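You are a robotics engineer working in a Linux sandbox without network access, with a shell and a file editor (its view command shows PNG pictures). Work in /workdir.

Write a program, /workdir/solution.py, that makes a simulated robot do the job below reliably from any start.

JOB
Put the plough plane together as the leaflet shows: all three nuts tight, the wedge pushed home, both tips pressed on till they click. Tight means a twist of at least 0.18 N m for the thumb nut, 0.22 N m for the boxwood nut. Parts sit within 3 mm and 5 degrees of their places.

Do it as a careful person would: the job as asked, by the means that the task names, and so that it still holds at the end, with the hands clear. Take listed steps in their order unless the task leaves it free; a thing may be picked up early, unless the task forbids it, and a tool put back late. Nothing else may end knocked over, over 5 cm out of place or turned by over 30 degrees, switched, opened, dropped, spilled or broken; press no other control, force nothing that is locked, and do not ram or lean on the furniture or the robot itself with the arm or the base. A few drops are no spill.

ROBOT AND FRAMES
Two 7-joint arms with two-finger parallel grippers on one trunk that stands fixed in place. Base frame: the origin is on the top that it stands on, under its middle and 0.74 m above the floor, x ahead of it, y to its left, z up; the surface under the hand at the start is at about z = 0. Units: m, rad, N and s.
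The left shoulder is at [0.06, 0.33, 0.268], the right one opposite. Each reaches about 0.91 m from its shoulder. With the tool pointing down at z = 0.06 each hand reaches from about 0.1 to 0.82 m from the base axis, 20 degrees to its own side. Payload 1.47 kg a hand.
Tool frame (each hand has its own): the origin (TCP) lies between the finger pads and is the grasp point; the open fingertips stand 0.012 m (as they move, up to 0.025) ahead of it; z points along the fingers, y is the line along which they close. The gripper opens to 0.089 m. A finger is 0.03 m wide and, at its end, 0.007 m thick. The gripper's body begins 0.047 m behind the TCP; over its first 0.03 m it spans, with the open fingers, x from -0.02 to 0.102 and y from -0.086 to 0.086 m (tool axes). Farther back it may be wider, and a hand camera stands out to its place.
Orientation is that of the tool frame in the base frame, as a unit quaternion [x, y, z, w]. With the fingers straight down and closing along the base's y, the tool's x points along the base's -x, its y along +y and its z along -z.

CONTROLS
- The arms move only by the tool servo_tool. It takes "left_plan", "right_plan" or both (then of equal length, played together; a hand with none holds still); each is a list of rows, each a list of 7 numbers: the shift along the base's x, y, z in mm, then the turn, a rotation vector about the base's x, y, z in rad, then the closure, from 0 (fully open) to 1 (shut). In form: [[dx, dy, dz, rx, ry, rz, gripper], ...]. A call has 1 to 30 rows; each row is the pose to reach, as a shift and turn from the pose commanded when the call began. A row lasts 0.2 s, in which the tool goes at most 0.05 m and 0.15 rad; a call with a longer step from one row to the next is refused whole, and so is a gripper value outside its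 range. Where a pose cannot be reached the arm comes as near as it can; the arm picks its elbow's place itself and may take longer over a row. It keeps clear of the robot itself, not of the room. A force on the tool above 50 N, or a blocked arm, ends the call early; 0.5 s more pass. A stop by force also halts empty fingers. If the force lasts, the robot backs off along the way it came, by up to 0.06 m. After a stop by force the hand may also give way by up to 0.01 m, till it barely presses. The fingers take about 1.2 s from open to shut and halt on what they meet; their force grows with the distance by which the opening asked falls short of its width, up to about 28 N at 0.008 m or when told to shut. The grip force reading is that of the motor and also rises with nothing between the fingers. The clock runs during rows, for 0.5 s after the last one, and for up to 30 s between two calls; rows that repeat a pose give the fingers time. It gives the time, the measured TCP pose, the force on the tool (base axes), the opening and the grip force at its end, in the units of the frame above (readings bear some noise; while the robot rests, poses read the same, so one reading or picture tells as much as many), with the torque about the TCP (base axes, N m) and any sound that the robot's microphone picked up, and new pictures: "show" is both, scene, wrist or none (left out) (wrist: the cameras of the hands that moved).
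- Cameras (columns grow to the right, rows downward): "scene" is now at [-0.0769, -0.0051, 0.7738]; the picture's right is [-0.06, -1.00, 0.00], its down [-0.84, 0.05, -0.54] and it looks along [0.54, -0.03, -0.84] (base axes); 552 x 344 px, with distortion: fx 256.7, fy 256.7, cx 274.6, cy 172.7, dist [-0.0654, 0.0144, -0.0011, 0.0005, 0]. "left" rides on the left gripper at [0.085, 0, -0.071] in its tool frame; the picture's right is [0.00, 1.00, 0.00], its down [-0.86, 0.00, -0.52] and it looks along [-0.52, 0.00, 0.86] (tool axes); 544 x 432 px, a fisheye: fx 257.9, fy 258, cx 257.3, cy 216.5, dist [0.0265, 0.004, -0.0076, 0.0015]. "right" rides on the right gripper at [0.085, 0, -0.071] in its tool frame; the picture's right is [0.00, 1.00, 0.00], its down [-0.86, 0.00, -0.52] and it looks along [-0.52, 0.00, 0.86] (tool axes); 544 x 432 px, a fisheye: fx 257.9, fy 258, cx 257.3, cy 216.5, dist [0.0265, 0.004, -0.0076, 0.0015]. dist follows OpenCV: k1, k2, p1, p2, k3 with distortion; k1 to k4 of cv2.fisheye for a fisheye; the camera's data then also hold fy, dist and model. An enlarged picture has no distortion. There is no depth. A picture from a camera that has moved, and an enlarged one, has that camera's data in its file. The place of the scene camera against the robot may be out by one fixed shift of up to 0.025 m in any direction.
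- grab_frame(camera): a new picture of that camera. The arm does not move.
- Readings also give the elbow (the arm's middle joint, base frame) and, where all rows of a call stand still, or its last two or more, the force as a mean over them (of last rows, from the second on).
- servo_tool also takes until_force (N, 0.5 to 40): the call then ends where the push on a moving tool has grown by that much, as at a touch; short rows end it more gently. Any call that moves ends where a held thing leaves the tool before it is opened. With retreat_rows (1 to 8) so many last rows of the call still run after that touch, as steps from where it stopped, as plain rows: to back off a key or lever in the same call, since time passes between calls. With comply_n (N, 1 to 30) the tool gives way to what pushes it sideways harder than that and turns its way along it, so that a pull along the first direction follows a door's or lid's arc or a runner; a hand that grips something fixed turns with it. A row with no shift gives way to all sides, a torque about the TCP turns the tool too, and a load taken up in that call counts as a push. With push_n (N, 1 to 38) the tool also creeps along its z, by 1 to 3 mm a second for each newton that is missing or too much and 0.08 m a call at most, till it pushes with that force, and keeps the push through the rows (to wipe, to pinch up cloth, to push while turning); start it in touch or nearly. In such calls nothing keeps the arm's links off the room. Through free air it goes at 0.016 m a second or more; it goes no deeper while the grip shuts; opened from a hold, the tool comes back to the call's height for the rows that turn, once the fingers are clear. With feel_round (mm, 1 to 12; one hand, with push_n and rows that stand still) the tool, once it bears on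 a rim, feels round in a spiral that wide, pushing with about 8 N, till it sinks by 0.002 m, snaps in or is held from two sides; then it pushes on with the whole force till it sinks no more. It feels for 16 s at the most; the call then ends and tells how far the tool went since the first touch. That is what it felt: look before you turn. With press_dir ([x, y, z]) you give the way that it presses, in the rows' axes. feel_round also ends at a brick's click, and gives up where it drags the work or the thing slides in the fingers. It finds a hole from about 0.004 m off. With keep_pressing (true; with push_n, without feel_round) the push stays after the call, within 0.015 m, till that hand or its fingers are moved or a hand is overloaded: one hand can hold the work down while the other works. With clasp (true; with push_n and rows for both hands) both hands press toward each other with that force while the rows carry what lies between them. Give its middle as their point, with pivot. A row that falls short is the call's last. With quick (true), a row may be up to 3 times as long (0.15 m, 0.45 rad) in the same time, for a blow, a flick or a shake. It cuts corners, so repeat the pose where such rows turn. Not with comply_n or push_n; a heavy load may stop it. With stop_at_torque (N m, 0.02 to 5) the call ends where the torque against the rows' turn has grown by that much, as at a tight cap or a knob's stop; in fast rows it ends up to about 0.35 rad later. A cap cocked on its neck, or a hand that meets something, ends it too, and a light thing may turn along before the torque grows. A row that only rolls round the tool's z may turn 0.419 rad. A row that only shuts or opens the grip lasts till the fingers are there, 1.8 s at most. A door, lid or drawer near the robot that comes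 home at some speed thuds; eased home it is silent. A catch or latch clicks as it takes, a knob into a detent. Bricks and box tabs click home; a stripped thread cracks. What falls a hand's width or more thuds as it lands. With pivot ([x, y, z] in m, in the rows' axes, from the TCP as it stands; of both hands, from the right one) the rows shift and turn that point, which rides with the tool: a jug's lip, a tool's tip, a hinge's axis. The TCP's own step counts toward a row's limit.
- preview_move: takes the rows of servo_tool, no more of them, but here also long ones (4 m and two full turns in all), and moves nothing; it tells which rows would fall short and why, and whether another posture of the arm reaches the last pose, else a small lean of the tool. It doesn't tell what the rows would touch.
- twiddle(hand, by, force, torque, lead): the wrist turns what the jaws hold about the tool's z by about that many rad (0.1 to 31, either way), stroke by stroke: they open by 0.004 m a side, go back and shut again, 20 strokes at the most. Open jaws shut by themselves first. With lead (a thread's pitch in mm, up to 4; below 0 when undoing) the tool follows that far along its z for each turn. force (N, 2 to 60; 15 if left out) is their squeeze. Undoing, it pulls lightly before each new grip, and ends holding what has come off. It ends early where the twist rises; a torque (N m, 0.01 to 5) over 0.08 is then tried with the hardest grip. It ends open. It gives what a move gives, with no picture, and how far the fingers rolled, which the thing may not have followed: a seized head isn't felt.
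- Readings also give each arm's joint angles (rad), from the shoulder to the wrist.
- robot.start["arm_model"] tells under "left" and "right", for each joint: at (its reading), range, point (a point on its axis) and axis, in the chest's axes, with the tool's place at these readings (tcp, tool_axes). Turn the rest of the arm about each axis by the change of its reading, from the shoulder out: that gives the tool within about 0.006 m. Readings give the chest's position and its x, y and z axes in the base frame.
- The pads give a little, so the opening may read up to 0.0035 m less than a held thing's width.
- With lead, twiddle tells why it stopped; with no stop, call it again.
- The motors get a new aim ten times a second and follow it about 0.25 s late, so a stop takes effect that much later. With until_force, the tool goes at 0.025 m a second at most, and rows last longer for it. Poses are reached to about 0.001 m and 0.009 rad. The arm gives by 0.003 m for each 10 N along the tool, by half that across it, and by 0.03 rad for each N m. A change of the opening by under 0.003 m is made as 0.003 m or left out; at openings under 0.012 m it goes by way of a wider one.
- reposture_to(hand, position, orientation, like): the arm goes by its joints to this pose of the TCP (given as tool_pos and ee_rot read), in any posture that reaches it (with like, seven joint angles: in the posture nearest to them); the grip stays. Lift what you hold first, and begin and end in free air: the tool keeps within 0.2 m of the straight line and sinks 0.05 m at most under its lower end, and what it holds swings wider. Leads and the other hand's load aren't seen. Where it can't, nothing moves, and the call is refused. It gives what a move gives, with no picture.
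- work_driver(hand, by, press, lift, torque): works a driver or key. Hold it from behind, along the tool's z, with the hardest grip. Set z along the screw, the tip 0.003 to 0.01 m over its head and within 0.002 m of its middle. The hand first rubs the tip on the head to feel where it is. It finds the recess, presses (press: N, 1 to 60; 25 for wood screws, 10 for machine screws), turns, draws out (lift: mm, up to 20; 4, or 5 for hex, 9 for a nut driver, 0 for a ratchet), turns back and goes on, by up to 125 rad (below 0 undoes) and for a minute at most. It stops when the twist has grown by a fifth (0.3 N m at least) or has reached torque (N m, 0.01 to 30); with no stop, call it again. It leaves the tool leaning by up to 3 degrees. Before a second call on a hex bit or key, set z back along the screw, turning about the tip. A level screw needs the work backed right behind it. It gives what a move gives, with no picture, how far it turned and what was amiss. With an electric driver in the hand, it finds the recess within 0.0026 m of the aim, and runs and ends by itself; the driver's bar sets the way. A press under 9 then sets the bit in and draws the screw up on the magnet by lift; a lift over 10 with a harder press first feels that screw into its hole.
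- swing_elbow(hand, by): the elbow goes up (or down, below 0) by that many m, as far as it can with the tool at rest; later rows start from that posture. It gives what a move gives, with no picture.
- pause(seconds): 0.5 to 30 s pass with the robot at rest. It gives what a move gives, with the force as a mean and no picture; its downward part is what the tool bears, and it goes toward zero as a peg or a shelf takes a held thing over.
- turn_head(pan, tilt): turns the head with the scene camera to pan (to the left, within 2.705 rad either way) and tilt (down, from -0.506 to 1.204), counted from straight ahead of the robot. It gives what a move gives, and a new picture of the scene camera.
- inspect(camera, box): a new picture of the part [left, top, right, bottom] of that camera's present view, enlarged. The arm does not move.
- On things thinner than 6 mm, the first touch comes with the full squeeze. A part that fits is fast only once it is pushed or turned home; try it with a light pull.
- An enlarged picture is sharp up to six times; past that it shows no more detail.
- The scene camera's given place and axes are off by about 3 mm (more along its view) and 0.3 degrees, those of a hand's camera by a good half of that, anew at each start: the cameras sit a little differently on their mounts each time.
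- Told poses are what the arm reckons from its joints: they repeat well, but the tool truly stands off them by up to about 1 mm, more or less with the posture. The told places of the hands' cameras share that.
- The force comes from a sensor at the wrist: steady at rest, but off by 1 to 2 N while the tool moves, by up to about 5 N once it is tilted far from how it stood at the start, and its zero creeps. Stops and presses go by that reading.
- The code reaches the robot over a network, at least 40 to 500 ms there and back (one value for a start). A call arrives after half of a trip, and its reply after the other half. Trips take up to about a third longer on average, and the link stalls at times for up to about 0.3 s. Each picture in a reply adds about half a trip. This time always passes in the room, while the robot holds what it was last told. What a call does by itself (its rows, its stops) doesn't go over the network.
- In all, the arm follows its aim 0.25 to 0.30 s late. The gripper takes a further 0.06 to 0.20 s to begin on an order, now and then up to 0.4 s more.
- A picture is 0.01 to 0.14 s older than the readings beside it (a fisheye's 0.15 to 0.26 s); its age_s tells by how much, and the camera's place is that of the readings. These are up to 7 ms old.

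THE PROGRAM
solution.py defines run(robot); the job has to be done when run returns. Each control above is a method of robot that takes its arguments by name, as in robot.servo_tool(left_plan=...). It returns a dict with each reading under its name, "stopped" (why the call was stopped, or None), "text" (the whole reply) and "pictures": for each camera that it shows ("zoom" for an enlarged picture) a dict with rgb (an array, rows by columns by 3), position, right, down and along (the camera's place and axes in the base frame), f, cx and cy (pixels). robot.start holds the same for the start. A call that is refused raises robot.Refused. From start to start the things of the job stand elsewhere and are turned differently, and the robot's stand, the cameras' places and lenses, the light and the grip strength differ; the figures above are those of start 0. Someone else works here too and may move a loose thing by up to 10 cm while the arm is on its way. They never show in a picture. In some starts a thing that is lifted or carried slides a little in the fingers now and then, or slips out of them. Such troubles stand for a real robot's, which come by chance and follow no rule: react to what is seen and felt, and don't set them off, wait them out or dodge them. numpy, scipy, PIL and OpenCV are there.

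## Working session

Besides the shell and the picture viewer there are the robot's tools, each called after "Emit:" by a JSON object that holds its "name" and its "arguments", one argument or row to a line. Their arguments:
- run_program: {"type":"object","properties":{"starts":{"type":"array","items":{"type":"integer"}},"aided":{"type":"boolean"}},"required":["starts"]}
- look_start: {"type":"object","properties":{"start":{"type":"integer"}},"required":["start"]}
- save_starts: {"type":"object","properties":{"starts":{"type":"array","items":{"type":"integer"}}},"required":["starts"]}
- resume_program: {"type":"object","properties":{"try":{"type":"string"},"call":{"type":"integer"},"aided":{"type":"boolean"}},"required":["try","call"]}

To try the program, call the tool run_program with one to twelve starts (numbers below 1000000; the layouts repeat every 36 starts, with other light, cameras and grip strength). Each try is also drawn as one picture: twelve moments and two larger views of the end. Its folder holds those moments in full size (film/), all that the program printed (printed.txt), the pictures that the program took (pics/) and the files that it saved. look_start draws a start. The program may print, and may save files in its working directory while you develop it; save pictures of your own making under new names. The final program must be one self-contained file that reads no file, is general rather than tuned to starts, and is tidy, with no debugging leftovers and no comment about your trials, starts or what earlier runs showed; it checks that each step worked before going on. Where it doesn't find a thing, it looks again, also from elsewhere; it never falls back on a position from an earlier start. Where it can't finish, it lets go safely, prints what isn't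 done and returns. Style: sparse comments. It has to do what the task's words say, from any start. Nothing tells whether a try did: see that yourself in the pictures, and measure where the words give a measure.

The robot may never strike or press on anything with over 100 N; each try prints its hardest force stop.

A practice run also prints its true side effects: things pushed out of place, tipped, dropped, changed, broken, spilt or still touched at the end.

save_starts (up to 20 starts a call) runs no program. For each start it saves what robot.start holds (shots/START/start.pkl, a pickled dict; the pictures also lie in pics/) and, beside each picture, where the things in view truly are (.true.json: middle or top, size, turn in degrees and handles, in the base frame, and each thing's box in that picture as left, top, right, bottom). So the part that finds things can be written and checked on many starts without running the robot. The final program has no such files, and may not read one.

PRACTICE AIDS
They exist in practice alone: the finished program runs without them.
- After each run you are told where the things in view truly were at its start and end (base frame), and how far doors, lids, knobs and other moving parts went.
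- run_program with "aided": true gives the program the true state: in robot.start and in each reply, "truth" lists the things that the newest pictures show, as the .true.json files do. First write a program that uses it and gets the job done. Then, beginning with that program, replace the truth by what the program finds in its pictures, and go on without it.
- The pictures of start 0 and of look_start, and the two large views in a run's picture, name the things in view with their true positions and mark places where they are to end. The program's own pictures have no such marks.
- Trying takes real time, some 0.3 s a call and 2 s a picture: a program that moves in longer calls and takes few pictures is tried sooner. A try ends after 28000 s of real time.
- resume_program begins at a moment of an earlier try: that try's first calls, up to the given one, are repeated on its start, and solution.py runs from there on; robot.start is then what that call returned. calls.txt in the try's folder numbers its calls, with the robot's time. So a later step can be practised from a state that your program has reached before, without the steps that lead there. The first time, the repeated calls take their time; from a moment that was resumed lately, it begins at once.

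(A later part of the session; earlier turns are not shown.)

```bash
cd /workdir && wc -l dev/*.py && cat dev/h_job.py
```

```text
   109 dev/a_geom.py
   127 dev/b_arm.py
    38 dev/base0.py
   317 dev/c_rig.py
   238 dev/d_shape.py
    11 dev/data.py
    80 dev/dbg.py
   150 dev/e_parts.py
     9 dev/ed.py
   183 dev/f_find.py
    53 dev/g_plan.py
   111 dev/geo_fit.py
    17 dev/geo_fit3.py
   120 dev/geo_lib.py
   733 dev/h_job.py
    49 dev/kin0.py
    22 dev/lib.py
    92 dev/mock.py
    25 dev/mock_patch.py
     5 dev/mock_patch_clean.py
     3 dev/old_consts.py
    25 dev/old_photo_run.py
    11 dev/truth.py
  2528 total


# ---------------------------------------------------------------- the hands

class Hands:
    """Parks and moves the two arms, one at a time."""

    def __init__(self, robot):
        self.rig = Rig(robot)
        self.room = self.rig.room
        self.hand = None
        self.parked, self.calibrated = set(), set()
        self.grasp = self.carried = None
        self.chance = np.random.default_rng(0)

    @property
    def free_hand(self):
        """The hand that is farther from the wall."""
        return min(HANDS, key=lambda h: self.room.fence.inv()(self.rig.arms[h].shoulder)[1])

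    def park(self, h):
        if h in self.parked:
            return
        rig, arm = self.rig, self.rig.arms[h]
        bearings = arm.side * vec(0.6, 0.3, 0, 0.9, -0.25, 1.3, 1.7)
        spots = [Pose(arm.shoulder + reach * level(b) + rise * UP, pointing(b))
                 for reach, rise in ((0.33, 0.17), (0.36, 0.09)) for b in bearings]
        costs = rate(rig, h, spots, OPEN) + 0.08 * np.arange(len(spots))
        self.go(h, [(spots[i], ()) for i in np.argsort(costs) if costs[i] < np.inf])
        self.parked.add(h)
        rig.resting[h] = rig.body(h)

    def use(self, h):
        self.park(opposite(h))
        if h not in self.calibrated and h in self.parked:
            self.calibrate(h)
        self.parked.discard(h)
        self.hand = h

    def calibrate(self, h):
        """Find how the hand's camera truly sits, from where it sees the open fingertips."""
        rig = self.rig
        if rig.width(h) < OPEN - 0.002:
            rig.grip(h, OPEN)
        views = [rig.zoom(h, rig.pose(h)([0, y, 0.003]), 0.06) for y in (-0.047, 0.047)]
        tool = rig.pose(h)
        for view in views:
            view.blockers = []
        seen, support = fit(views, fingertip_shape(0.0888), tool, 0.006, rise=0.002, axes=tool.m @ CAMERA.m)
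        log('calib', h, -tool.inv()(seen.p) / MM, support)  #DBG
        if support > 0.75:
            rig.lens_error[h] = -tool.inv()(seen.p)
            self.calibrated.add(h)

    def go(self, h, options):
        """Travel to the first goal to which there is a clear way, and tell which it was."""
        rig, shoulder = self.rig, self.rig.arms[h].shoulder
        bearing = heading(self.room.fence.p - shoulder)
        for via in (None, Pose((shoulder + 0.42 * level(bearing)) * [1, 1, 0] + 0.22 * UP, pointing(bearing))):
            if via is not None and options:
                log('via')  #DBG
                dump(self, 'noway', h=h, options=[((g.p, g.m), [(x.p, x.m) for x in then]) for g, then in options])  #DBG
                rig.travel(h, via)
            for i, (goal, then) in enumerate(options[:8]):
                legs = rig.plan(h, goal, then)
                if legs:
                    rig.travel(h, goal, then, legs)
                    return i
        raise Failed(f"the {h} arm has no clear way")

    def look_out(self, point, size=0.42):
        """A picture of a place from well above it, with the hand that gets there best."""
        rig, options = self.rig, {}
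        for h in HANDS:
            poses = [Pose(point * [1, 1, 0] + 0.2 * UP - back * level(a), pointing(a, -lean))
                     for back, lean in ((0, 0), (-0.05, 0.1), (0.15, -0.6)) for a in ROUND[::2]]
            costs = rate(rig, h, poses, OPEN) + 0.02 * np.arange(len(poses)) + (h != self.hand) * 0.3 + (h != self.free_hand) * 0.4
            options[costs.min()] = h, [(poses[i], ()) for i in np.argsort(costs) if costs[i] < np.inf]
        h, goals = options[min(options)]
        self.use(h)
        self.go(h, goals)
        return rig.zoom(h, point, size)


# ---------------------------------------------------------------- looking

NEEDED = {STOCK: 1, COLLAR: 2, NUT: 2, WASHER: 2, STOP: 1, THUMB: 1, WEDGE: 1, TIP: 2}


class Eyes(Hands):
    """Keeps the room's picture up to date."""

    def find_fence(self):
        """Find the fence with the head's camera, and set that camera right by those of the hands."""
        rig, room = self.rig, self.room
        seen = next(filter(None, (self.spot_fence(pan) for pan in (None, 0.0, 0.5, -0.5))), None)
        if seen is None:
            raise Failed("the fence is nowhere to be seen")
        room.fence = flat(seen.p * [1, 1, 0], seen.yaw)
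        fits = [fit([rig.zoom(h, room.fence.p, 0.36)], FENCE, room.fence, 0.03, 0.02) for h in HANDS]
        log('fence', seen.p, [(x.p, round(s, 2)) for x, s in fits])  #DBG
        places = [pose.p for pose, support in fits if support > 0.55]
        if not places:
            pose, support = fit([self.look_out(room.fence.p)], FENCE, room.fence, 0.03, 0.02)
            places = [pose.p if support > 0.4 else room.fence.p]
        room.fence = flat(np.mean(places, 0), seen.yaw)
        rig.lens_error["scene"] = room.fence.p - seen.p

    def spot_fence(self, pan):
        rig = self.rig
        if pan is not None:
            rig.turn_head(pan, 1.0)
        chart = Chart([rig.lens["scene"]], vec(0.45, 0, 0), 0.6, 0.004)
        for pose in chart.scan(FENCE, turns(80), chart.spots(chart.tint["red"], 0.012), 3, 0.04):
            view = rig.zoom("scene", pose.p, 0.3)
            pose = fit([view], FENCE, pose, 0.012, 0.08)[0]
            pose, support = fit([view], FENCE, pose, 0.004, 0.01, rise=0.015)
            if support > 0.55:
                return pose

    def missing(self):
        counts = {kind: count - sum(p.kind is kind for p in self.room.parts) for kind, count in NEEDED.items()}
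        return {kind: count for kind, count in counts.items() if count > 0}

    def survey(self, wide=False):
        """Look the table over with the head's camera, the arms out of the way."""
        rig, room = self.rig, self.room
        for h in (opposite(self.free_hand), self.free_hand):
            self.park(h)
        spots = grid([-.36, -.12, .12, .36], [-.55, -.18, .18, .55] if wide else [-.18, .18], [0])
        spots = flat(room.fence.p, heading(rig.lens["scene"].told.m[:, 2]))(spots)
        views = [rig.zoom("scene", spot, 0.3) for spot in spots if room.far_things(spot + 0.3 * UP) > -0.1]
        balls = rig.balls()
        if room.leaflet is None:
            chart = Chart([rig.lens["scene"], *views], room.fence([0, 0.25, 0]), 0.75, 0.004, room.shapes(), balls)
            rests = [flat([0, 0, 0], room.fence.yaw + a) for a in np.arange(-0.3, 0.31, 0.02)]
            pose, support = fixture(chart, LEAFLET, rests, room.fence(grid(np.arange(-.3, .3, .008), np.arange(.12, .32, .008), [0])))
            log('leaflet', pose.p, support)  #DBG
            room.leaflet = pose if support > 0.3 else None
        if room.rack is None:
            chart = Chart(views, room.fence.p, 0.5, 0.0025, room.shapes(), balls)
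            pose, support = fixture(chart, RACK, turns(80, [0.055, 0, 0]), chart.spots(chart.tint["red"] | chart.tint["yellow"], 0.008))
            log('rack', pose.p, support)  #DBG
            room.rack = pose if support > 0.45 else None
        self.notice(views, room.fence.p, 0.75 if wide else 0.55, balls)

    def notice(self, views, middle, half, balls):
        """Add the missing parts that these pictures show."""
        room = self.room
        for peg in (room.rack * peg for peg in PEGS if room.rack is not None):
            if WASHER in self.missing() and all(norm(p.pose.p - peg.p) > 0.01 for p in room.parts):
                pose, support = fit([v for v in views if v.inside(v.project(peg.p), 15)][:1], WASHER.shape, peg, 0.005)
                room.parts += [Part(WASHER, pose)] * bool(support > 0.6)
        detect(views, middle, half, self.missing(), room, balls)
        log('noticed', *[f'{p.kind.name} {p.pose.p / MM} {getattr(p, "support", 0):.2f};' for p in room.parts if not p.fitted], 'missing', [k.name for k in self.missing()])  #DBG

    def search(self, near=None, kind=None):
        """Look from one place after another till no part of this kind, or none at all, is missing."""
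        rig, room = self.rig, self.room
        away = unit((room.fence.p - rig.lens["scene"].told.p) * [1, 1, 0])
        hidden_places = [room.fence.p + 0.17 * away, vec(0.17, 0, 0)]
        everywhere = room.fence(grid([0, -.28, .28], [.13, -.15], [0]))
        for place in [near] * (near is not None) + ["table", *hidden_places] + ["wide", *everywhere] * (kind is not None):
            if not (kind in self.missing() if kind else self.missing()):
                return
            try:
                if isinstance(place, str):
                    self.survey(place == "wide")
                else:
                    self.notice([self.look_out(place)], place, 0.25, rig.balls([opposite(self.hand)]))
            except Failed as trouble:
                print(f"Could not look there: {trouble}.")

    def close_look(self, part):
        """Measure a part that lies under the hand, and its neighbours."""
        rig, room, kind, h = self.rig, self.room, part.kind, self.hand
        view = rig.zoom(h, part.middle, max(0.125, 2 * kind.radius + 0.05))
        pose, support = fit([view], kind.shape, part.pose, 0.011, 0 if kind.round else 0.12, others=room.shapes(part))
        if kind is STOP:
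            pose, support = self.lie_of(part, view, pose)
        log('look', kind.name, (pose.p - part.pose.p) / MM, np.degrees(wrap(pose.yaw - part.pose.yaw)), support, 'tilt', np.degrees(pose.tilt), truth_note(rig, kind, pose))  #DBG
        overlay(view, 'look', [(kind.shape, pose, room.shapes(part))])  #DBG
        if support < 0.45:
            room.parts.remove(part)
            raise Missing(part, "is not where it was")
        part.pose = pose
        for other in room.parts:
            if other is not part and not other.fitted and other.distance(part.corners).min() < 0.04:
                pose, support = fit([view], other.kind.shape, other.pose, 0.006, 0 if other.kind.round else 0.03, others=room.shapes(other))
                other.pose = pose if support > 0.55 else other.pose

    def lie_of(self, part, view, pose):
        """The pose of a part that may be propped up on something."""
        kind, others = part.kind, self.room.shapes(part)
        lying = flat(pose.p * [1, 1, 0], pose.yaw)
        best = fit([view], kind.shape, lying, 0.008, 0.1, others=others)
        if best[1] > 0.72:
            return best
        chart = Chart([view], part.middle, 0.1, 0.0012, self.room.shapes(part, RACK, *self.room.parts))
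        spots = part.middle * [1, 1, 0] + grid(*[np.arange(-.036, .037, .0024)] * 2, [0])
        for guess in [pose, *chart.scan(kind.shape, propped(kind), spots, 5, 0.004)]:
            for reach in (0.004, 0.002):
                guess, support = fit([view], kind.shape, guess, reach, 0.1, 0.006, 0.2, others)
            best = max(best, (guess, support - 0.06), key=lambda pair: pair[1])
        return best


# ---------------------------------------------------------------- taking and carrying

class Carrier(Eyes):
    def take(self, part, choose):
        """Pick the part up with the best of the grasps that `choose` offers."""
        rig = self.rig
        for attempt in range(4):
            options = choose()
            if not options:
                raise Failed(f"no hand can get at the {part.kind.name}")
            h, expected = options[0].hand, part.pose
            options = [g for g in options if g.hand == h]
            self.use(h)
            grasp = options[self.go(h, [(backed(part.pose * g.tool), [part.pose * g.tool]) for g in options])]
            if abs(rig.width(h) - grasp.width - SLACK) > 0.002:
                rig.grip(h, grasp.width + SLACK)
            self.close_look(part)
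            goal = part.pose * grasp.tool
            off, angle = expected.gap(part.pose)
            if off < 0.012 and angle < 0.12 and rate(rig, h, [goal], grasp.width + SLACK, part)[0] < np.inf:
                break
        reply = rig.follow(h, steps(rig.pose(h), backed(goal, 0.03)) + steps(backed(goal, 0.03), goal, 0.006), until_force=6)
        if reply["stopped"]:
            raise Failed(f"the fingers met something beside the {part.kind.name}")
        rig.grip(h, 0)
        if not 0.75 * grasp.width - 0.002 < rig.width(h) < grasp.width + 0.003:
            raise Failed(f"the fingers did not catch the {part.kind.name}")
        self.carried, self.grasp, part.held = part, grasp, True
        balls = part.kind.balls()
        rig.load[h] = np.c_[grasp.tool.inv()(balls[:, :3]), balls[:, 3]]
        rig.least_width[h] = 0.75 * grasp.width - 0.002

    def let_go(self, slack=SLACK):
        rig, h, part = self.rig, self.hand, self.carried
        part.pose, part.held = rig.pose(h) * self.grasp.tool.inv(), False
        rig.load[h], rig.least_width[h], self.carried = np.zeros((0, 4)), -1.0, None
        rig.grip(h, self.grasp.width + slack)
        return part

    def put_down(self, worth):
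        """Set the part down on a free spot; `worth` tells what it would cost to take it up from there."""
        rig, room, h, grasp, kind = self.rig, self.room, self.hand, self.grasp, self.carried.kind
        origin = rig.pose(h) * grasp.tool.inv()
        spots = room.fence(grid(np.arange(-.36, .37, .03), np.arange(-.24, .2, .03), [0]))
        spots = spots[np.argsort(0.5 * norm(spots - origin.p) + np.abs(norm(spots - rig.arms[self.free_hand].shoulder) - 0.56))]
        found, outline = [], kind.corners[::len(kind.corners) // 40 + 1]
        for spot in spots:
            places = [flat(spot, origin.yaw + turn) for turn in (0, .5, -.5, 1, -1, 1.5, -1.5, 2.2, -2.2)]
            points = np.array([x(outline) for x in places])
            free = (room.near_things(points, table=False).min(1) > 0.028) & (room.far_things(points).min(1) > 0.05)
            places = [x for x, ok in zip(places, free) if ok]
            if not places or any(norm(spot - x.p) < 0.05 for _, x in found):
                continue
            costs = rate(rig, h, [x * grasp.tool for x in places], grasp.width + SLACK) + 0.03 * np.arange(len(places))
            found += [(0.4 * costs[i] + worth(Part(kind, places[i])), places[i]) for i in np.argsort(costs)[:2] if costs[i] < np.inf]
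            if len(found) > 15 or any(cost < 0.8 for cost, _ in found):
                break
        places = [x for _, x in sorted(found, key=lambda pair: pair[0])]
        while places:
            place = places.pop(self.go(h, [((x * grasp.tool).shifted(0.025 * UP), [x * grasp.tool]) for x in places]))
            goal = place * grasp.tool
            rig.move(h, goal.shifted(-0.001 * UP), 0.004, until_force=4)
< truncated lines 295-467 >
... return (flat(seat.place.p, part.pose.yaw) if part.kind.round else seat.place) * self.grasp.tool

    def gap(self, seat):
        """How far the part stands out from its seat."""
        rig, h, part = self.rig, self.hand, seat.part
        facing = heading(rig.pose(h).m[:, 0])
        for turn in (None, 0, 0.9, -0.9):
            if turn is not None:
                spot = (part.middle + (seat.kind is WEDGE) * 0.037 * part.pose.m[:, 0]) * [1, 1, 0] + UP * (ARM_TOP + 0.04)
                legs = rig.plan(h, Pose(spot, pointing(facing + turn)))
                if not legs:
                    continue
                rig.travel(h, Pose(spot, pointing(facing + turn)), legs=legs)
                rig.grip(h, 0.04)
            pose, support = self.sight(seat)
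            if support > 0.42:
                part.pose = pose
                return (pose.p - seat.place.p) @ (self.room.fence.m @ seat.way)
        self.room.parts.remove(part)
        seat.part = None
        raise Missing(part, "is not on its seat")

    def sight(self, seat):
        """The part's pose on its way in, by a picture from where the hand is, and the support for it."""
        rig, kind, part = self.rig, seat.kind, seat.part
        way = self.room.fence.m @ seat.way
        view = rig.zoom(self.hand, seat.place(kind.middle) + way * 0.012, min(0.26, 2 * kind.radius + 0.06))
        self.locate(seat, view)
        across = unit(np.cross(UP, way if kind is WEDGE else seat.place.p - view.pose.p))
        best = None, 0.0
        expected = (part.pose.p - seat.place.p) @ way
        for out in sorted(np.arange(0, seat.depth + 0.004, 0.004), key=lambda d: abs(d - expected)):
            best = max(best, fit([view], kind.shape, seat.place.shifted(way * out), 0.003, 0 if kind.round else 0.03,
                                 others=self.room.shapes(part), axes=np.c_[way, across, np.cross(way, across)]), key=lambda pair: pair[1])
            if best[1] > 0.58:
                break
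        log('gap', kind.name, best[0] and seat.place.inv()(best[0].p) / MM, best[1], best[0] and truth_note(rig, kind, best[0]), truth_note(rig, STOCK, seat.place * seat.pose.inv() * self.stock.pose) * seat.on_stock)  #DBG
        overlay(view, 'gap', [(kind.shape, best[0] or seat.place, self.room.shapes(part)), self.drawn])  #DBG
        return best

    # ------------------------------------------------------------ putting it on

    def nudge(self, seat, index, size):
        """One of a round of small offsets across the way in, first along the direction that the camera judges worst."""
        if seat.kind is WEDGE:
            return size * UP * ((index + 1) // 2) * (-1) ** index
        first = level(heading(self.rig.pose(self.hand).m[:, 0]))
        return size * NUDGES[index % len(NUDGES)] @ [-first, np.cross(UP, first)]

    def feel_in(self, seat, goal, inside, force, size):
        """Get the part started by light touches; returns the goal as corrected by them."""
        rig, h, way = self.rig, self.hand, self.room.fence.m @ seat.way
        for index in range(len(NUDGES)):
            aim = goal.shifted(self.nudge(seat, index, size))
            rig.move(h, aim.shifted(way * (seat.depth + 0.005)), 0.01)
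            rig.move(h, aim.shifted(way * (seat.depth - inside)), 0.003, until_force=force)
            left = (rig.pose(h).p - goal.p) @ way
            log('feel', index, 'in by', (seat.depth - left) / MM)  #DBG
            if left < seat.depth - inside + 0.0015:
                return aim
            rig.shift(h, way * 0.004)
        raise Failed(f"the {seat.kind.name} does not go in")

    def leave_on(self, seat, slack=SLACK):
        seat.part = self.let_go(slack)
        seat.part.fitted = True

    def slide_on(self, seat):
        rig, h = self.rig, self.hand
        goal = self.feel_in(seat, self.bring(seat), 0.007, 5, 0.0012)
        lifts = np.arange(0, 0.02, 0.0005)
        spare = rig.hand_clearance(h, goal.p + lifts[:, None] * UP, np.tile(goal.m, (len(lifts), 1, 1)), self.grasp.width + SLACK)
        lift = lifts[np.argmax(spare > 0.001)]
        for twist in (0, 0, 0.05, -0.05):
            low = goal.turned(UP * twist * (seat.kind is STOP), seat.place.p).shifted(UP * (lift - 0.002))
            rig.move(h, low, 0.005, until_force=7 if seat.kind is STOP else 18)
            log('lift', lift / MM, 'short by', (rig.reading(h).p - goal.p) / MM)  #DBG
            if (rig.reading(h).p - goal.p)[2] < lift + 0.0015:
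                break
        self.leave_on(seat)
        rig.move(h, goal.shifted(UP * (seat.depth + 0.012)))

    def press(self, seat, out, opening, force):
        """Press the part down with the fingertips, which stand this far apart."""
        rig, h = self.rig, self.hand
        top = seat.place.p + UP * ({STOCK: 0.030, STOP: 0.0057}.get(seat.kind, seat.kind.height) + finger_reach(opening))
        goal = Pose(top + seat.place.m @ [0, -0.002, 0] * (seat.kind is STOCK), pointing(heading(rig.pose(h).m[:, 0])))
        above = goal.shifted(UP * (max(out, seat.depth - seat.kind.height) + 0.014))
        rig.move(h, Pose(rig.pose(h).p + UP * max(0, above.p[2] - rig.pose(h).p[2]), rig.pose(h).m))
        rig.grip(h, opening)
        rig.move(h, above, 0.01)
        reply = rig.move(h, goal.shifted(-UP * 0.001 * force), 0.004, until_force=force)
        log('pressed to', (rig.reading(h).p - goal.p) / MM)  #DBG
        rig.move(h, above.shifted(UP * 0.01))
        return reply

    def tamp(self, seat):
        for force in (15, 25, None):
            out = self.gap(seat)
            if out < 0.002:
                return
            if force:
                self.press(seat, out, 0.013 if seat.kind in (STOCK, STOP) else 0.021, force)
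        seat.part.fitted, seat.part = False, None
        raise Failed(f"the {seat.kind.name} does not go down")

    def start_nut(self, seat):
        rig, h, thread = self.rig, self.hand, THREADS[seat.kind]
        goal = self.feel_in(seat, self.bring(seat), 0.007, 5, 0.0012) if seat.kind is NUT else self.bring(seat)
        if seat.kind is THUMB:
            goal = goal.shifted(self.nudge(seat, seat.tries, 0.0009))
            rig.move(h, goal.shifted(UP * (seat.depth + 0.004)), 0.01)
        idle = rig.force(h)[2]
        rig.move(h, goal, 0.0025, until_force=5)
        axis = goal(self.grasp.tool.inv().p)
        touch = goal.shifted(UP * ((rig.pose(h).p - goal.p)[2] - 0.001))
        log('touch at', (rig.pose(h).p - goal.p) / MM)  #DBG
        rig.row(h, touch, self.grasp.width - 0.004)
        rig.follow(h, [touch.turned(-UP * a, axis).shifted(-UP * thread.pitch * a / 2 / np.pi)
                       for a in np.linspace(0, seat.sweep, int(seat.sweep / 0.14) + 2)], stop_at_torque=1.5 * thread.snug)
        rig.shift(h, UP * 0.0055, rest=3)
        log('pull', rig.force(h)[2] - idle)  #DBG
        if rig.force(h)[2] - idle > -1.8:
            rig.grip(h, 0)
            raise Failed(f"the {seat.kind.name} has not taken the thread")
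        seat.hub = heading(goal.m[:, 0])
        rig.shift(h, -UP * 0.004)
        self.leave_on(seat, 0.0065)
        seat.part.pose = seat.place.shifted(UP * (thread.run - thread.pitch * seat.sweep / 2 / np.pi))

    def roll(self, angle, width, sink=0.0, lift=0.0, end=None, **options):
        """Set the fingers to this width, then roll the upright tool."""
        rig, h = self.rig, self.hand
        rows, n = [rig.row(h, rig.pose(h), width)], int(abs(angle) / 0.41) + 1
        rows += [[0, 0, (lift - sink * i / n) / MM, 0, 0, angle * i / n, rig.closure[h]] for i in range(0 if lift else 1, n + 1)]
        if end is not None:
            rows.append([*map(float, (end - rig.pose(h).p) / MM), 0, 0, angle, rig.closure[h]])
        return rig.servo(h, rows, **options)

    def tighten(self, seat):
        rig, h, kind, thread = self.rig, self.hand, seat.kind, THREADS[seat.kind]
        _, _, width, low = kind.grips[0]
        hub = seat.place.p + UP * (low + finger_reach(width))
        out, sink = (seat.part.pose.p - seat.place.p)[2], thread.pitch * seat.sweep / 2 / np.pi

        def regrip(behind=0.0):
            turned = (seat.hub - heading(rig.pose(h).m[:, 0]) + 0.3) % (2 * np.pi) - 0.3
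            self.roll(float(turned - behind), width + 0.0065, lift=0.008 * (kind is THUMB), end=hub + UP * out)

        if rig.pose(h).tilt > 0.012 or norm((rig.pose(h).p - hub)[:2]) > 0.002:
            rig.move(h, Pose(hub + UP * max(out, rig.pose(h).p[2] - hub[2]), pointing(heading(rig.pose(h).m[:, 0]))))
        for stroke in range(int(1.4 * thread.run / sink) + 2):
            regrip()
            reply = self.roll(-float(seat.sweep), width - 0.004, min(sink, out + 0.0005), stop_at_torque=thread.snug)
            out = max(0.0, out - sink)
            if reply["stopped"]:
                break
        last = seat.sweep / 2 - 0.5
        regrip(last if kind is NUT else last + wrap(2 * (seat.hub - last - self.room.fence.yaw - QUARTER - 0.25)) / 2)
        for attempt in range(4):
            reply = rig.call("twiddle", hand=h, by=3, lead=thread.pitch / MM, torque=thread.tight)
            rig.aim[h] = rig.reading(h)
            tight = "rose to the torque" in str(reply["stopped"])
            if tight:
                break
        rig.row(h, rig.pose(h), max(rig.width(h), width + 0.0065))
        rig.shift(h, UP * 0.04)
        seat.part.pose = seat.place
        if self.gap(seat) > 0.0025 or not tight:
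            raise Failed(f"the {kind.name} is not tight on its seat")

    def enter_wedge(self, seat):
        rig, h, way = self.rig, self.hand, self.room.fence.m @ seat.way
        goal = self.feel_in(seat, self.bring(seat), 0.010, 3, 0.0007)
        rig.move(h, goal.shifted(way * 0.014), 0.005, until_force=6)
        if (rig.pose(h).p - goal.p) @ way > 0.022:
            raise Failed("the wedge sticks")
        self.leave_on(seat, 0.006)
        rig.shift(h, UP * 0.022)

    def drive_wedge(self, seat):
        """Push the wedge's head with the side of the shut fingers till its taper binds."""
        rig, h, way = self.rig, self.hand, self.room.fence.m @ seat.way
        facing = min((heading(way), heading(-way)), key=lambda a: abs(wrap(a - heading(rig.pose(h).m[:, 0]))))
        for force in (7, 9, 13, 18):
            out = self.gap(seat) if force > 7 else (seat.part.pose.p - seat.place.p) @ way
            if out < -0.0005:
                break
            home = Pose(seat.place([0.062, 0, -0.004]) + UP * finger_reach(0), pointing(facing))
            behind = home.shifted(way * (out + 0.008))
            rig.move(h, behind.shifted(UP * max(0.024, rig.pose(h).p[2] - behind.p[2])))
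            if rig.width(h) > 0.003:
                rig.grip(h, 0)
            rig.move(h, behind, 0.01)
            rig.move(h, home.shifted(-way * 0.02), 0.004, until_force=force)
            log('pushed to', (rig.reading(h).p - home.p) @ way / MM)  #DBG
            rig.move(h, home.shifted(way * 0.008), 0.01)
            rig.move(h, home.shifted(UP * 0.062 - way * 0.025 * (level(facing) @ way > 0)))
            seat.part.pose = seat.place
        if out > 0.002:
            raise Failed("the wedge does not go home")

    def set_tip(self, seat):
        rig, h = self.rig, self.hand
        goal = self.bring(seat).shifted(self.nudge(seat, seat.tries, 0.0009))
        rig.move(h, goal.shifted(UP * (seat.depth + 0.004)), 0.01)
        rig.move(h, goal.shifted(-UP * 0.012), 0.003, until_force=13)
        log('tip at', (rig.reading(h).p - goal.p) / MM)  #DBG
        self.leave_on(seat)
        rig.shift(h, UP * 0.035)

    def press_tip(self, seat):
        for force in (32, 36, 40):
            reply = self.press(seat, self.gap(seat), 0, force)
            if "heard" in reply["text"]:
                break
        if self.gap(seat) > 0.002:
            raise Failed("the tip does not go on")

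    # ------------------------------------------------------------ the whole

    def recover(self, seat, trouble):
        """Get the hand clear after a mishap, and find out where things are."""
        rig, h = self.rig, self.hand
        lost = trouble.part if isinstance(trouble, Missing) else None
        if self.carried and rig.width(h) < rig.least_width[h]:
            lost = self.let_go()
            self.room.parts.remove(lost)
        elif self.carried:
            rig.row(h, rig.pose(h), 0)
            way = self.room.fence.m @ seat.way
            if seat.place is not None and norm(np.cross(rig.pose(h)(self.grasp.tool.inv().p) - seat.place.p, way)) < 0.01:
                rig.shift(h, way * max(0, seat.depth + 0.01 - (rig.pose(h)(self.grasp.tool.inv().p) - seat.place.p) @ way), step=0.01)
            if seat.tries % 3 == 0 or "shifted" in str(trouble):
                self.shelve(self.carried.kind)
        elif h and h not in self.parked and not lost and seat.part is None:
            rig.grip(h, max(rig.width(h), 0.02) + 0.006)
            rig.move(h, backed(rig.pose(h)))
        if lost:
            self.search(lost.middle * [1, 1, 0], lost.kind)

    def fill(self, seat):
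        trouble = None
        for attempt in range(14):
            try:
                if trouble:
                    self.recover(seat, trouble)
                trouble = None
                if seat.part is None and not self.carried:
                    self.pick(seat)
                if self.carried and self.carried.kind is not seat.kind:
                    self.shelve(self.carried.kind)
                if self.carried:
                    seat.begin(seat)
                if seat.part:
                    return seat.finish(seat)
            except Hopeless:
                raise
            except Failed as failure:
                print(f"With the {seat.kind.name}: {failure}.")
                log('FAILED', failure, where())  #DBG
                trouble, seat.tries = failure, seat.tries + (not isinstance(failure, Missing))
        raise Hopeless(f"the {seat.kind.name} could not be fitted")

    def withdraw(self):
        """Let go of everything and move both hands clear."""
        for step in (lambda: self.carried and self.shelve(self.carried.kind), *(lambda h=h: self.park(h) for h in HANDS)):
            try:
                step()
            except Failed as trouble:
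                print(f"While moving clear: {trouble}.")

    def run(self):
        done = 0
        try:
            self.find_fence()
            self.search()
            for seat in self.seats:
                if checkpoint(self, self.seats.index(seat)):  #DBG
                    continue  #DBG
                self.fill(seat)
                done += 1
        except Failed as trouble:
            print(f"Stopped: {trouble}. Not done: {', '.join(seat.kind.name for seat in self.seats[done:])}.")
        if self.room.fence is not None:
            self.withdraw()
        if done == len(self.seats):
            print("The plough plane is assembled.")


def run(robot):
    Job(robot).run()
```

```bash
cd /workdir && sed -n 290,470p dev/h_job.py
```

```text
class Thread:
    def __init__(self, run, pitch, snug, tight):
        self.run, self.pitch, self.snug, self.tight = run, pitch, snug, tight


THREADS = {THUMB: Thread(0.0062, 0.001, 0.08, 0.25), NUT: Thread(0.0102, 0.0018, 0.1, 0.3)}
SWEEPS = np.radians([300, 240, 210, 180, 120])
NUDGES = vec([0, 0], [1, 0], [-1, 0], [0, 1], [0, -1], [2, 0], [-2, 0], [3, 0], [-3, 0])
WEDGE_YAW = np.radians(-49.6)


class Job(Carrier):
    def __init__(self, robot):
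        super().__init__(robot)
        slide, screw = (self.slide_on, self.tamp), (self.start_nut, self.tighten)

        def on_arms(kind, z, steps):
            return [Seat(kind, [x, 0, z], ARM_TOP - z, *steps) for x in (-ARM_X, ARM_X)]

        self.stock = Seat(STOCK, [0, -0.002, STOCK_SEAT], ARM_TOP - STOCK_SEAT, *slide)
        self.seats = [*on_arms(COLLAR, COLLAR_SEAT, slide), self.stock,
                      Seat(STOP, [0, -0.004, STOCK_TOP - 0.003], 0.013, *slide),
                      Seat(THUMB, [0, -0.004, STOCK_TOP + 0.0027], 0.0073, *screw),
                      *on_arms(WASHER, STOCK_TOP, slide), *on_arms(NUT, STOCK_TOP + 0.004, screw),
                      Seat(WEDGE, [0.0259, -0.0221, STOCK_SEAT + 0.0095], 0.057, self.enter_wedge, self.drive_wedge, WEDGE_YAW, level(WEDGE_YAW)),
                      *on_arms(TIP, TIP_SEAT, (self.set_tip, self.press_tip))]

    # ------------------------------------------------------------ choosing

    def seatings(self, grasp, seat):
        """The tool's poses with the part on its seat, best first: each with its cost and the turn that a nut gets from there."""
        fence, h = self.room.fence, grasp.hand
        poses = [fence * seat.pose * flat([0, 0, 0], yaw) * grasp.tool for yaw in (ROUND if seat.kind.round else [0])]
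        costs = rate(self.rig, h, [x.shifted(fence.m @ seat.way * 0.014) for x in poses], grasp.width + SLACK)
        out = [(cost, x, 0.0) for cost, x in zip(costs, poses)]
        if seat.kind in THREADS:
            bearing = heading(poses[0].p - self.rig.arms[h].shoulder)
            out = []
            for (i, x), sweep in ((a, b) for a in enumerate(poses) for b in SWEEPS):
                ends = heading(x.m[:, 0]) - vec(0, sweep)
                clear_of_shoe = seat.kind is not THUMB or np.abs(np.cos(ends - fence.yaw)).max() < 0.53
                if clear_of_shoe and abs(wrap(ends.mean() - bearing)) + sweep / 2 < 2.9:
                    out.append((costs[i - int(sweep / 2 / ROUND[1])] + 0.1 * (SWEEPS[0] - sweep), x, sweep))
        return sorted((option for option in out if option[0] < np.inf), key=lambda option: option[0])

    def direct_grasps(self, part, seat):
        """Grasps from which the part can go straight to its seat, with their costs."""
        stances = STANCES[:1] if seat.kind in THREADS else [s for s in STANCES if abs(s[0]) <= 0.3]
        out, known = [], {}
        for cost, g in grasps(self.rig, part, part.kind.grips, stances)[:40]:
            key = g.hand, g.stance
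            if key not in known:
                known[key] = min([option[0] for option in self.seatings(g, seat)], default=np.inf)
            out.append((cost + known[key] + 0.15 * (g.hand != self.hand), g))
        return [pair for pair in sorted(out, key=lambda pair: pair[0]) if pair[0] < 2.5]

    def shuffled(self, options, seat):
        """The grasps in the order of their costs, less strictly so after each failure."""
        return [g for _, g in sorted(options, key=lambda pair: pair[0] + 0.3 * seat.tries * self.chance.random())]

    def shelve(self, kind):
        """Put the carried part where it can well be taken for its seat."""
        seat = next(s for s in self.seats if s.kind is kind and s.part is None)
        self.put_down(lambda part: min([cost for cost, _ in self.direct_grasps(part, seat)], default=9))

    def fetch(self, part, seat):
        """Move a part that lies awkwardly, or in the way, to a better spot."""
        kind = part.kind
        self.take(part, lambda: self.shuffled(grasps(self.rig, part, kind.grips + kind.rough, STANCES), seat))
        self.shelve(kind)

    def pick(self, seat):
        """Get a part for this seat into a hand, or at least nearer to that."""
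        room, kind = self.room, seat.kind
        if not any(p.kind is kind and not p.fitted for p in room.parts):
            self.search(kind=kind)
        loose = [p for p in room.parts if not p.fitted]
        part = min((p for p in loose if p.kind is kind), key=lambda p: norm(p.pose.p - room.fence.p), default=None)
        if part is None:
            raise Hopeless(f"no {kind.name} is to be seen")
        others = sorted((p for p in loose if p is not part), key=lambda p: p.distance(part.corners).min())
        direct = self.direct_grasps(part, seat)
        log('== pick', kind.name, part.pose.p, [(round(c, 2), g.hand, g.stance[1:]) for c, g in direct[:2]])  #DBG
        if others and others[0].kind is STOP and others[0].distance(part.corners).min() < 0.005:
            self.fetch(others[0], seat)
        elif direct and part.pose.tilt < 0.06:
            self.take(part, lambda: self.shuffled(self.direct_grasps(part, seat), seat))
        elif grasps(self.rig, part, kind.grips + kind.rough, STANCES) or not others:
            self.fetch(part, seat)
        else:
            self.fetch(others[0], seat)

    # ------------------------------------------------------------ measuring at the seat

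    def locate(self, seat, view):
        """Update where the seat is, from the edges of what the part goes on."""
        room = self.room
        if seat.on_stock:
            shape, base, others = STOCK.shape, self.stock.pose, room.shapes(self.stock.part)
        elif seat.kind is STOCK:
            shape, base, others = FENCE, Pose(), room.shapes(FENCE)
        else:
            shape, base, others = POST_SHAPE, Pose(seat.pose.p * [1, 1, 0]), room.shapes(FENCE)
        guess = seat.place * seat.pose.inv() * base
        pose, support = fit([view], shape, guess, 0.0035, 0 if shape is POST_SHAPE else 0.012, others=others)
        log('target', (pose.p - guess.p) / MM, np.degrees(wrap(pose.yaw - guess.yaw)), support)  #DBG
        self.drawn = shape, pose, others  #DBG
        _z = fit([view], shape, pose, 0.002, 0 if shape is POST_SHAPE else 0.005, rise=0.002, others=others); log('  z-free', (_z[0].p - pose.p) / MM, _z[1])  #DBG
        if support > 0.35:
            seat.place = pose * base.inv() * seat.pose
        if seat.kind is THUMB:
            pose, support = fit([view], STUD, seat.place, 0.0015, others=others)
            log('  stud', (pose.p - seat.place.p) / MM, support)  #DBG
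            seat.place = pose if support > 0.55 else seat.place

    def measure_hold(self, view):
        """Update how the part sits in the fingers."""
        part, tool = self.carried, self.rig.pose(self.hand)
        kind, spin = part.kind, 0 if part.kind.round else 0.05
        expected, pose, support = tool * self.grasp.tool.inv(), None, 0.0
        for slid in (0, 0.003, 0.006, -0.003):
            found, merit = fit([view], kind.shape, expected.shifted(-UP * slid), 0.004, spin, rise=0.002)
            if pose is None or merit > support + 0.04:
                pose, support = found, merit
        free, better = fit([view], kind.shape, pose, 0.002, spin / 5, rise=0.003, rock=0.06)
        log('held', flat([0, 0, 0], -heading(tool.m[:, 0]))(pose.p - expected.p) / MM, np.degrees(wrap(pose.yaw - expected.yaw)), support,  #DBG
            'free', flat([0, 0, 0], -heading(tool.m[:, 0]))(free.p - pose.p) / MM, np.degrees(tool.m.T @ rotvec(free.m @ pose.m.T)), better)  #DBG
        if better > support + 0.12:
            pose, support = free, better
        if support < 0.35:
            raise Failed(f"the {kind.name} has shifted in the fingers")
        part.pose, self.grasp.tool = pose, pose.inv() * tool

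    def bring(self, seat):
        """Carry the part in front of its seat, and return the tool's pose for the seat as the camera finds it."""
        rig, room, h, part = self.rig, self.room, self.hand, self.carried
        way = room.fence.m @ seat.way
        options = self.seatings(self.grasp, seat)
        choice = self.go(h, [(x.shifted(way * (seat.depth + 0.024)), [x.turned(-UP * a) for a in np.linspace(0, sweep, 4)])
                             for _, x, sweep in options])
        seat.sweep = options[choice][2]
        part.pose = rig.pose(h) * self.grasp.tool.inv()
        if seat is self.seats[0]:
            pose, support = fit([rig.zoom(h, room.fence.p, 0.3)], FENCE, room.fence, 0.008, 0.02, others=room.shapes(FENCE))
            log('fence', (pose.p - room.fence.p) / MM, np.degrees(wrap(pose.yaw - room.fence.yaw)), support)  #DBG
            room.fence = pose if support > 0.5 else room.fence
        seat.place = (self.stock.part.pose * self.stock.pose.inv() if seat.on_stock else room.fence) * seat.pose
        entry = seat.place.p + way * seat.depth
        view = rig.zoom(h, (entry + part.middle) / 2, min(0.24, 2 * part.kind.radius + 0.055))
        self.measure_hold(view)
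        self.locate(seat, view)
        overlay(view, 'bring', [(part.kind.shape, part.pose), self.drawn])  #DBG
        return (flat(seat.place.p, part.pose.yaw) if part.kind.round else seat.place) * self.grasp.tool

    def gap(self, seat):
        """How far the part stands out from its seat."""
        rig, h, part = self.rig, self.hand, seat.part
        facing = heading(rig.pose(h).m[:, 0])
        for turn in (None, 0, 0.9, -0.9):
            if turn is not None:
                spot = (part.middle + (seat.kind is WEDGE) * 0.037 * part.pose.m[:, 0]) * [1, 1, 0] + UP * (ARM_TOP + 0.04)
                legs = rig.plan(h, Pose(spot, pointing(facing + turn)))
                if not legs:
                    continue
                rig.travel(h, Pose(spot, pointing(facing + turn)), legs=legs)
                rig.grip(h, 0.04)
            pose, support = self.sight(seat)
            if support > 0.42:
                part.pose = pose
                return (pose.p - seat.place.p) @ (self.room.fence.m @ seat.way)
        self.room.parts.remove(part)
        seat.part = None
        raise Missing(part, "is not on its seat")

    def sight(self, seat):
        """The part's pose on its way in, by a picture from where the hand is, and the support for it."""
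        rig, kind, part = self.rig, seat.kind, seat.part
        way = self.room.fence.m @ seat.way
        view = rig.zoom(self.hand, seat.place(kind.middle) + way * 0.012, min(0.26, 2 * kind.radius + 0.06))
        self.locate(seat, view)
        across = unit(np.cross(UP, way if kind is WEDGE else seat.place.p - view.pose.p))
```

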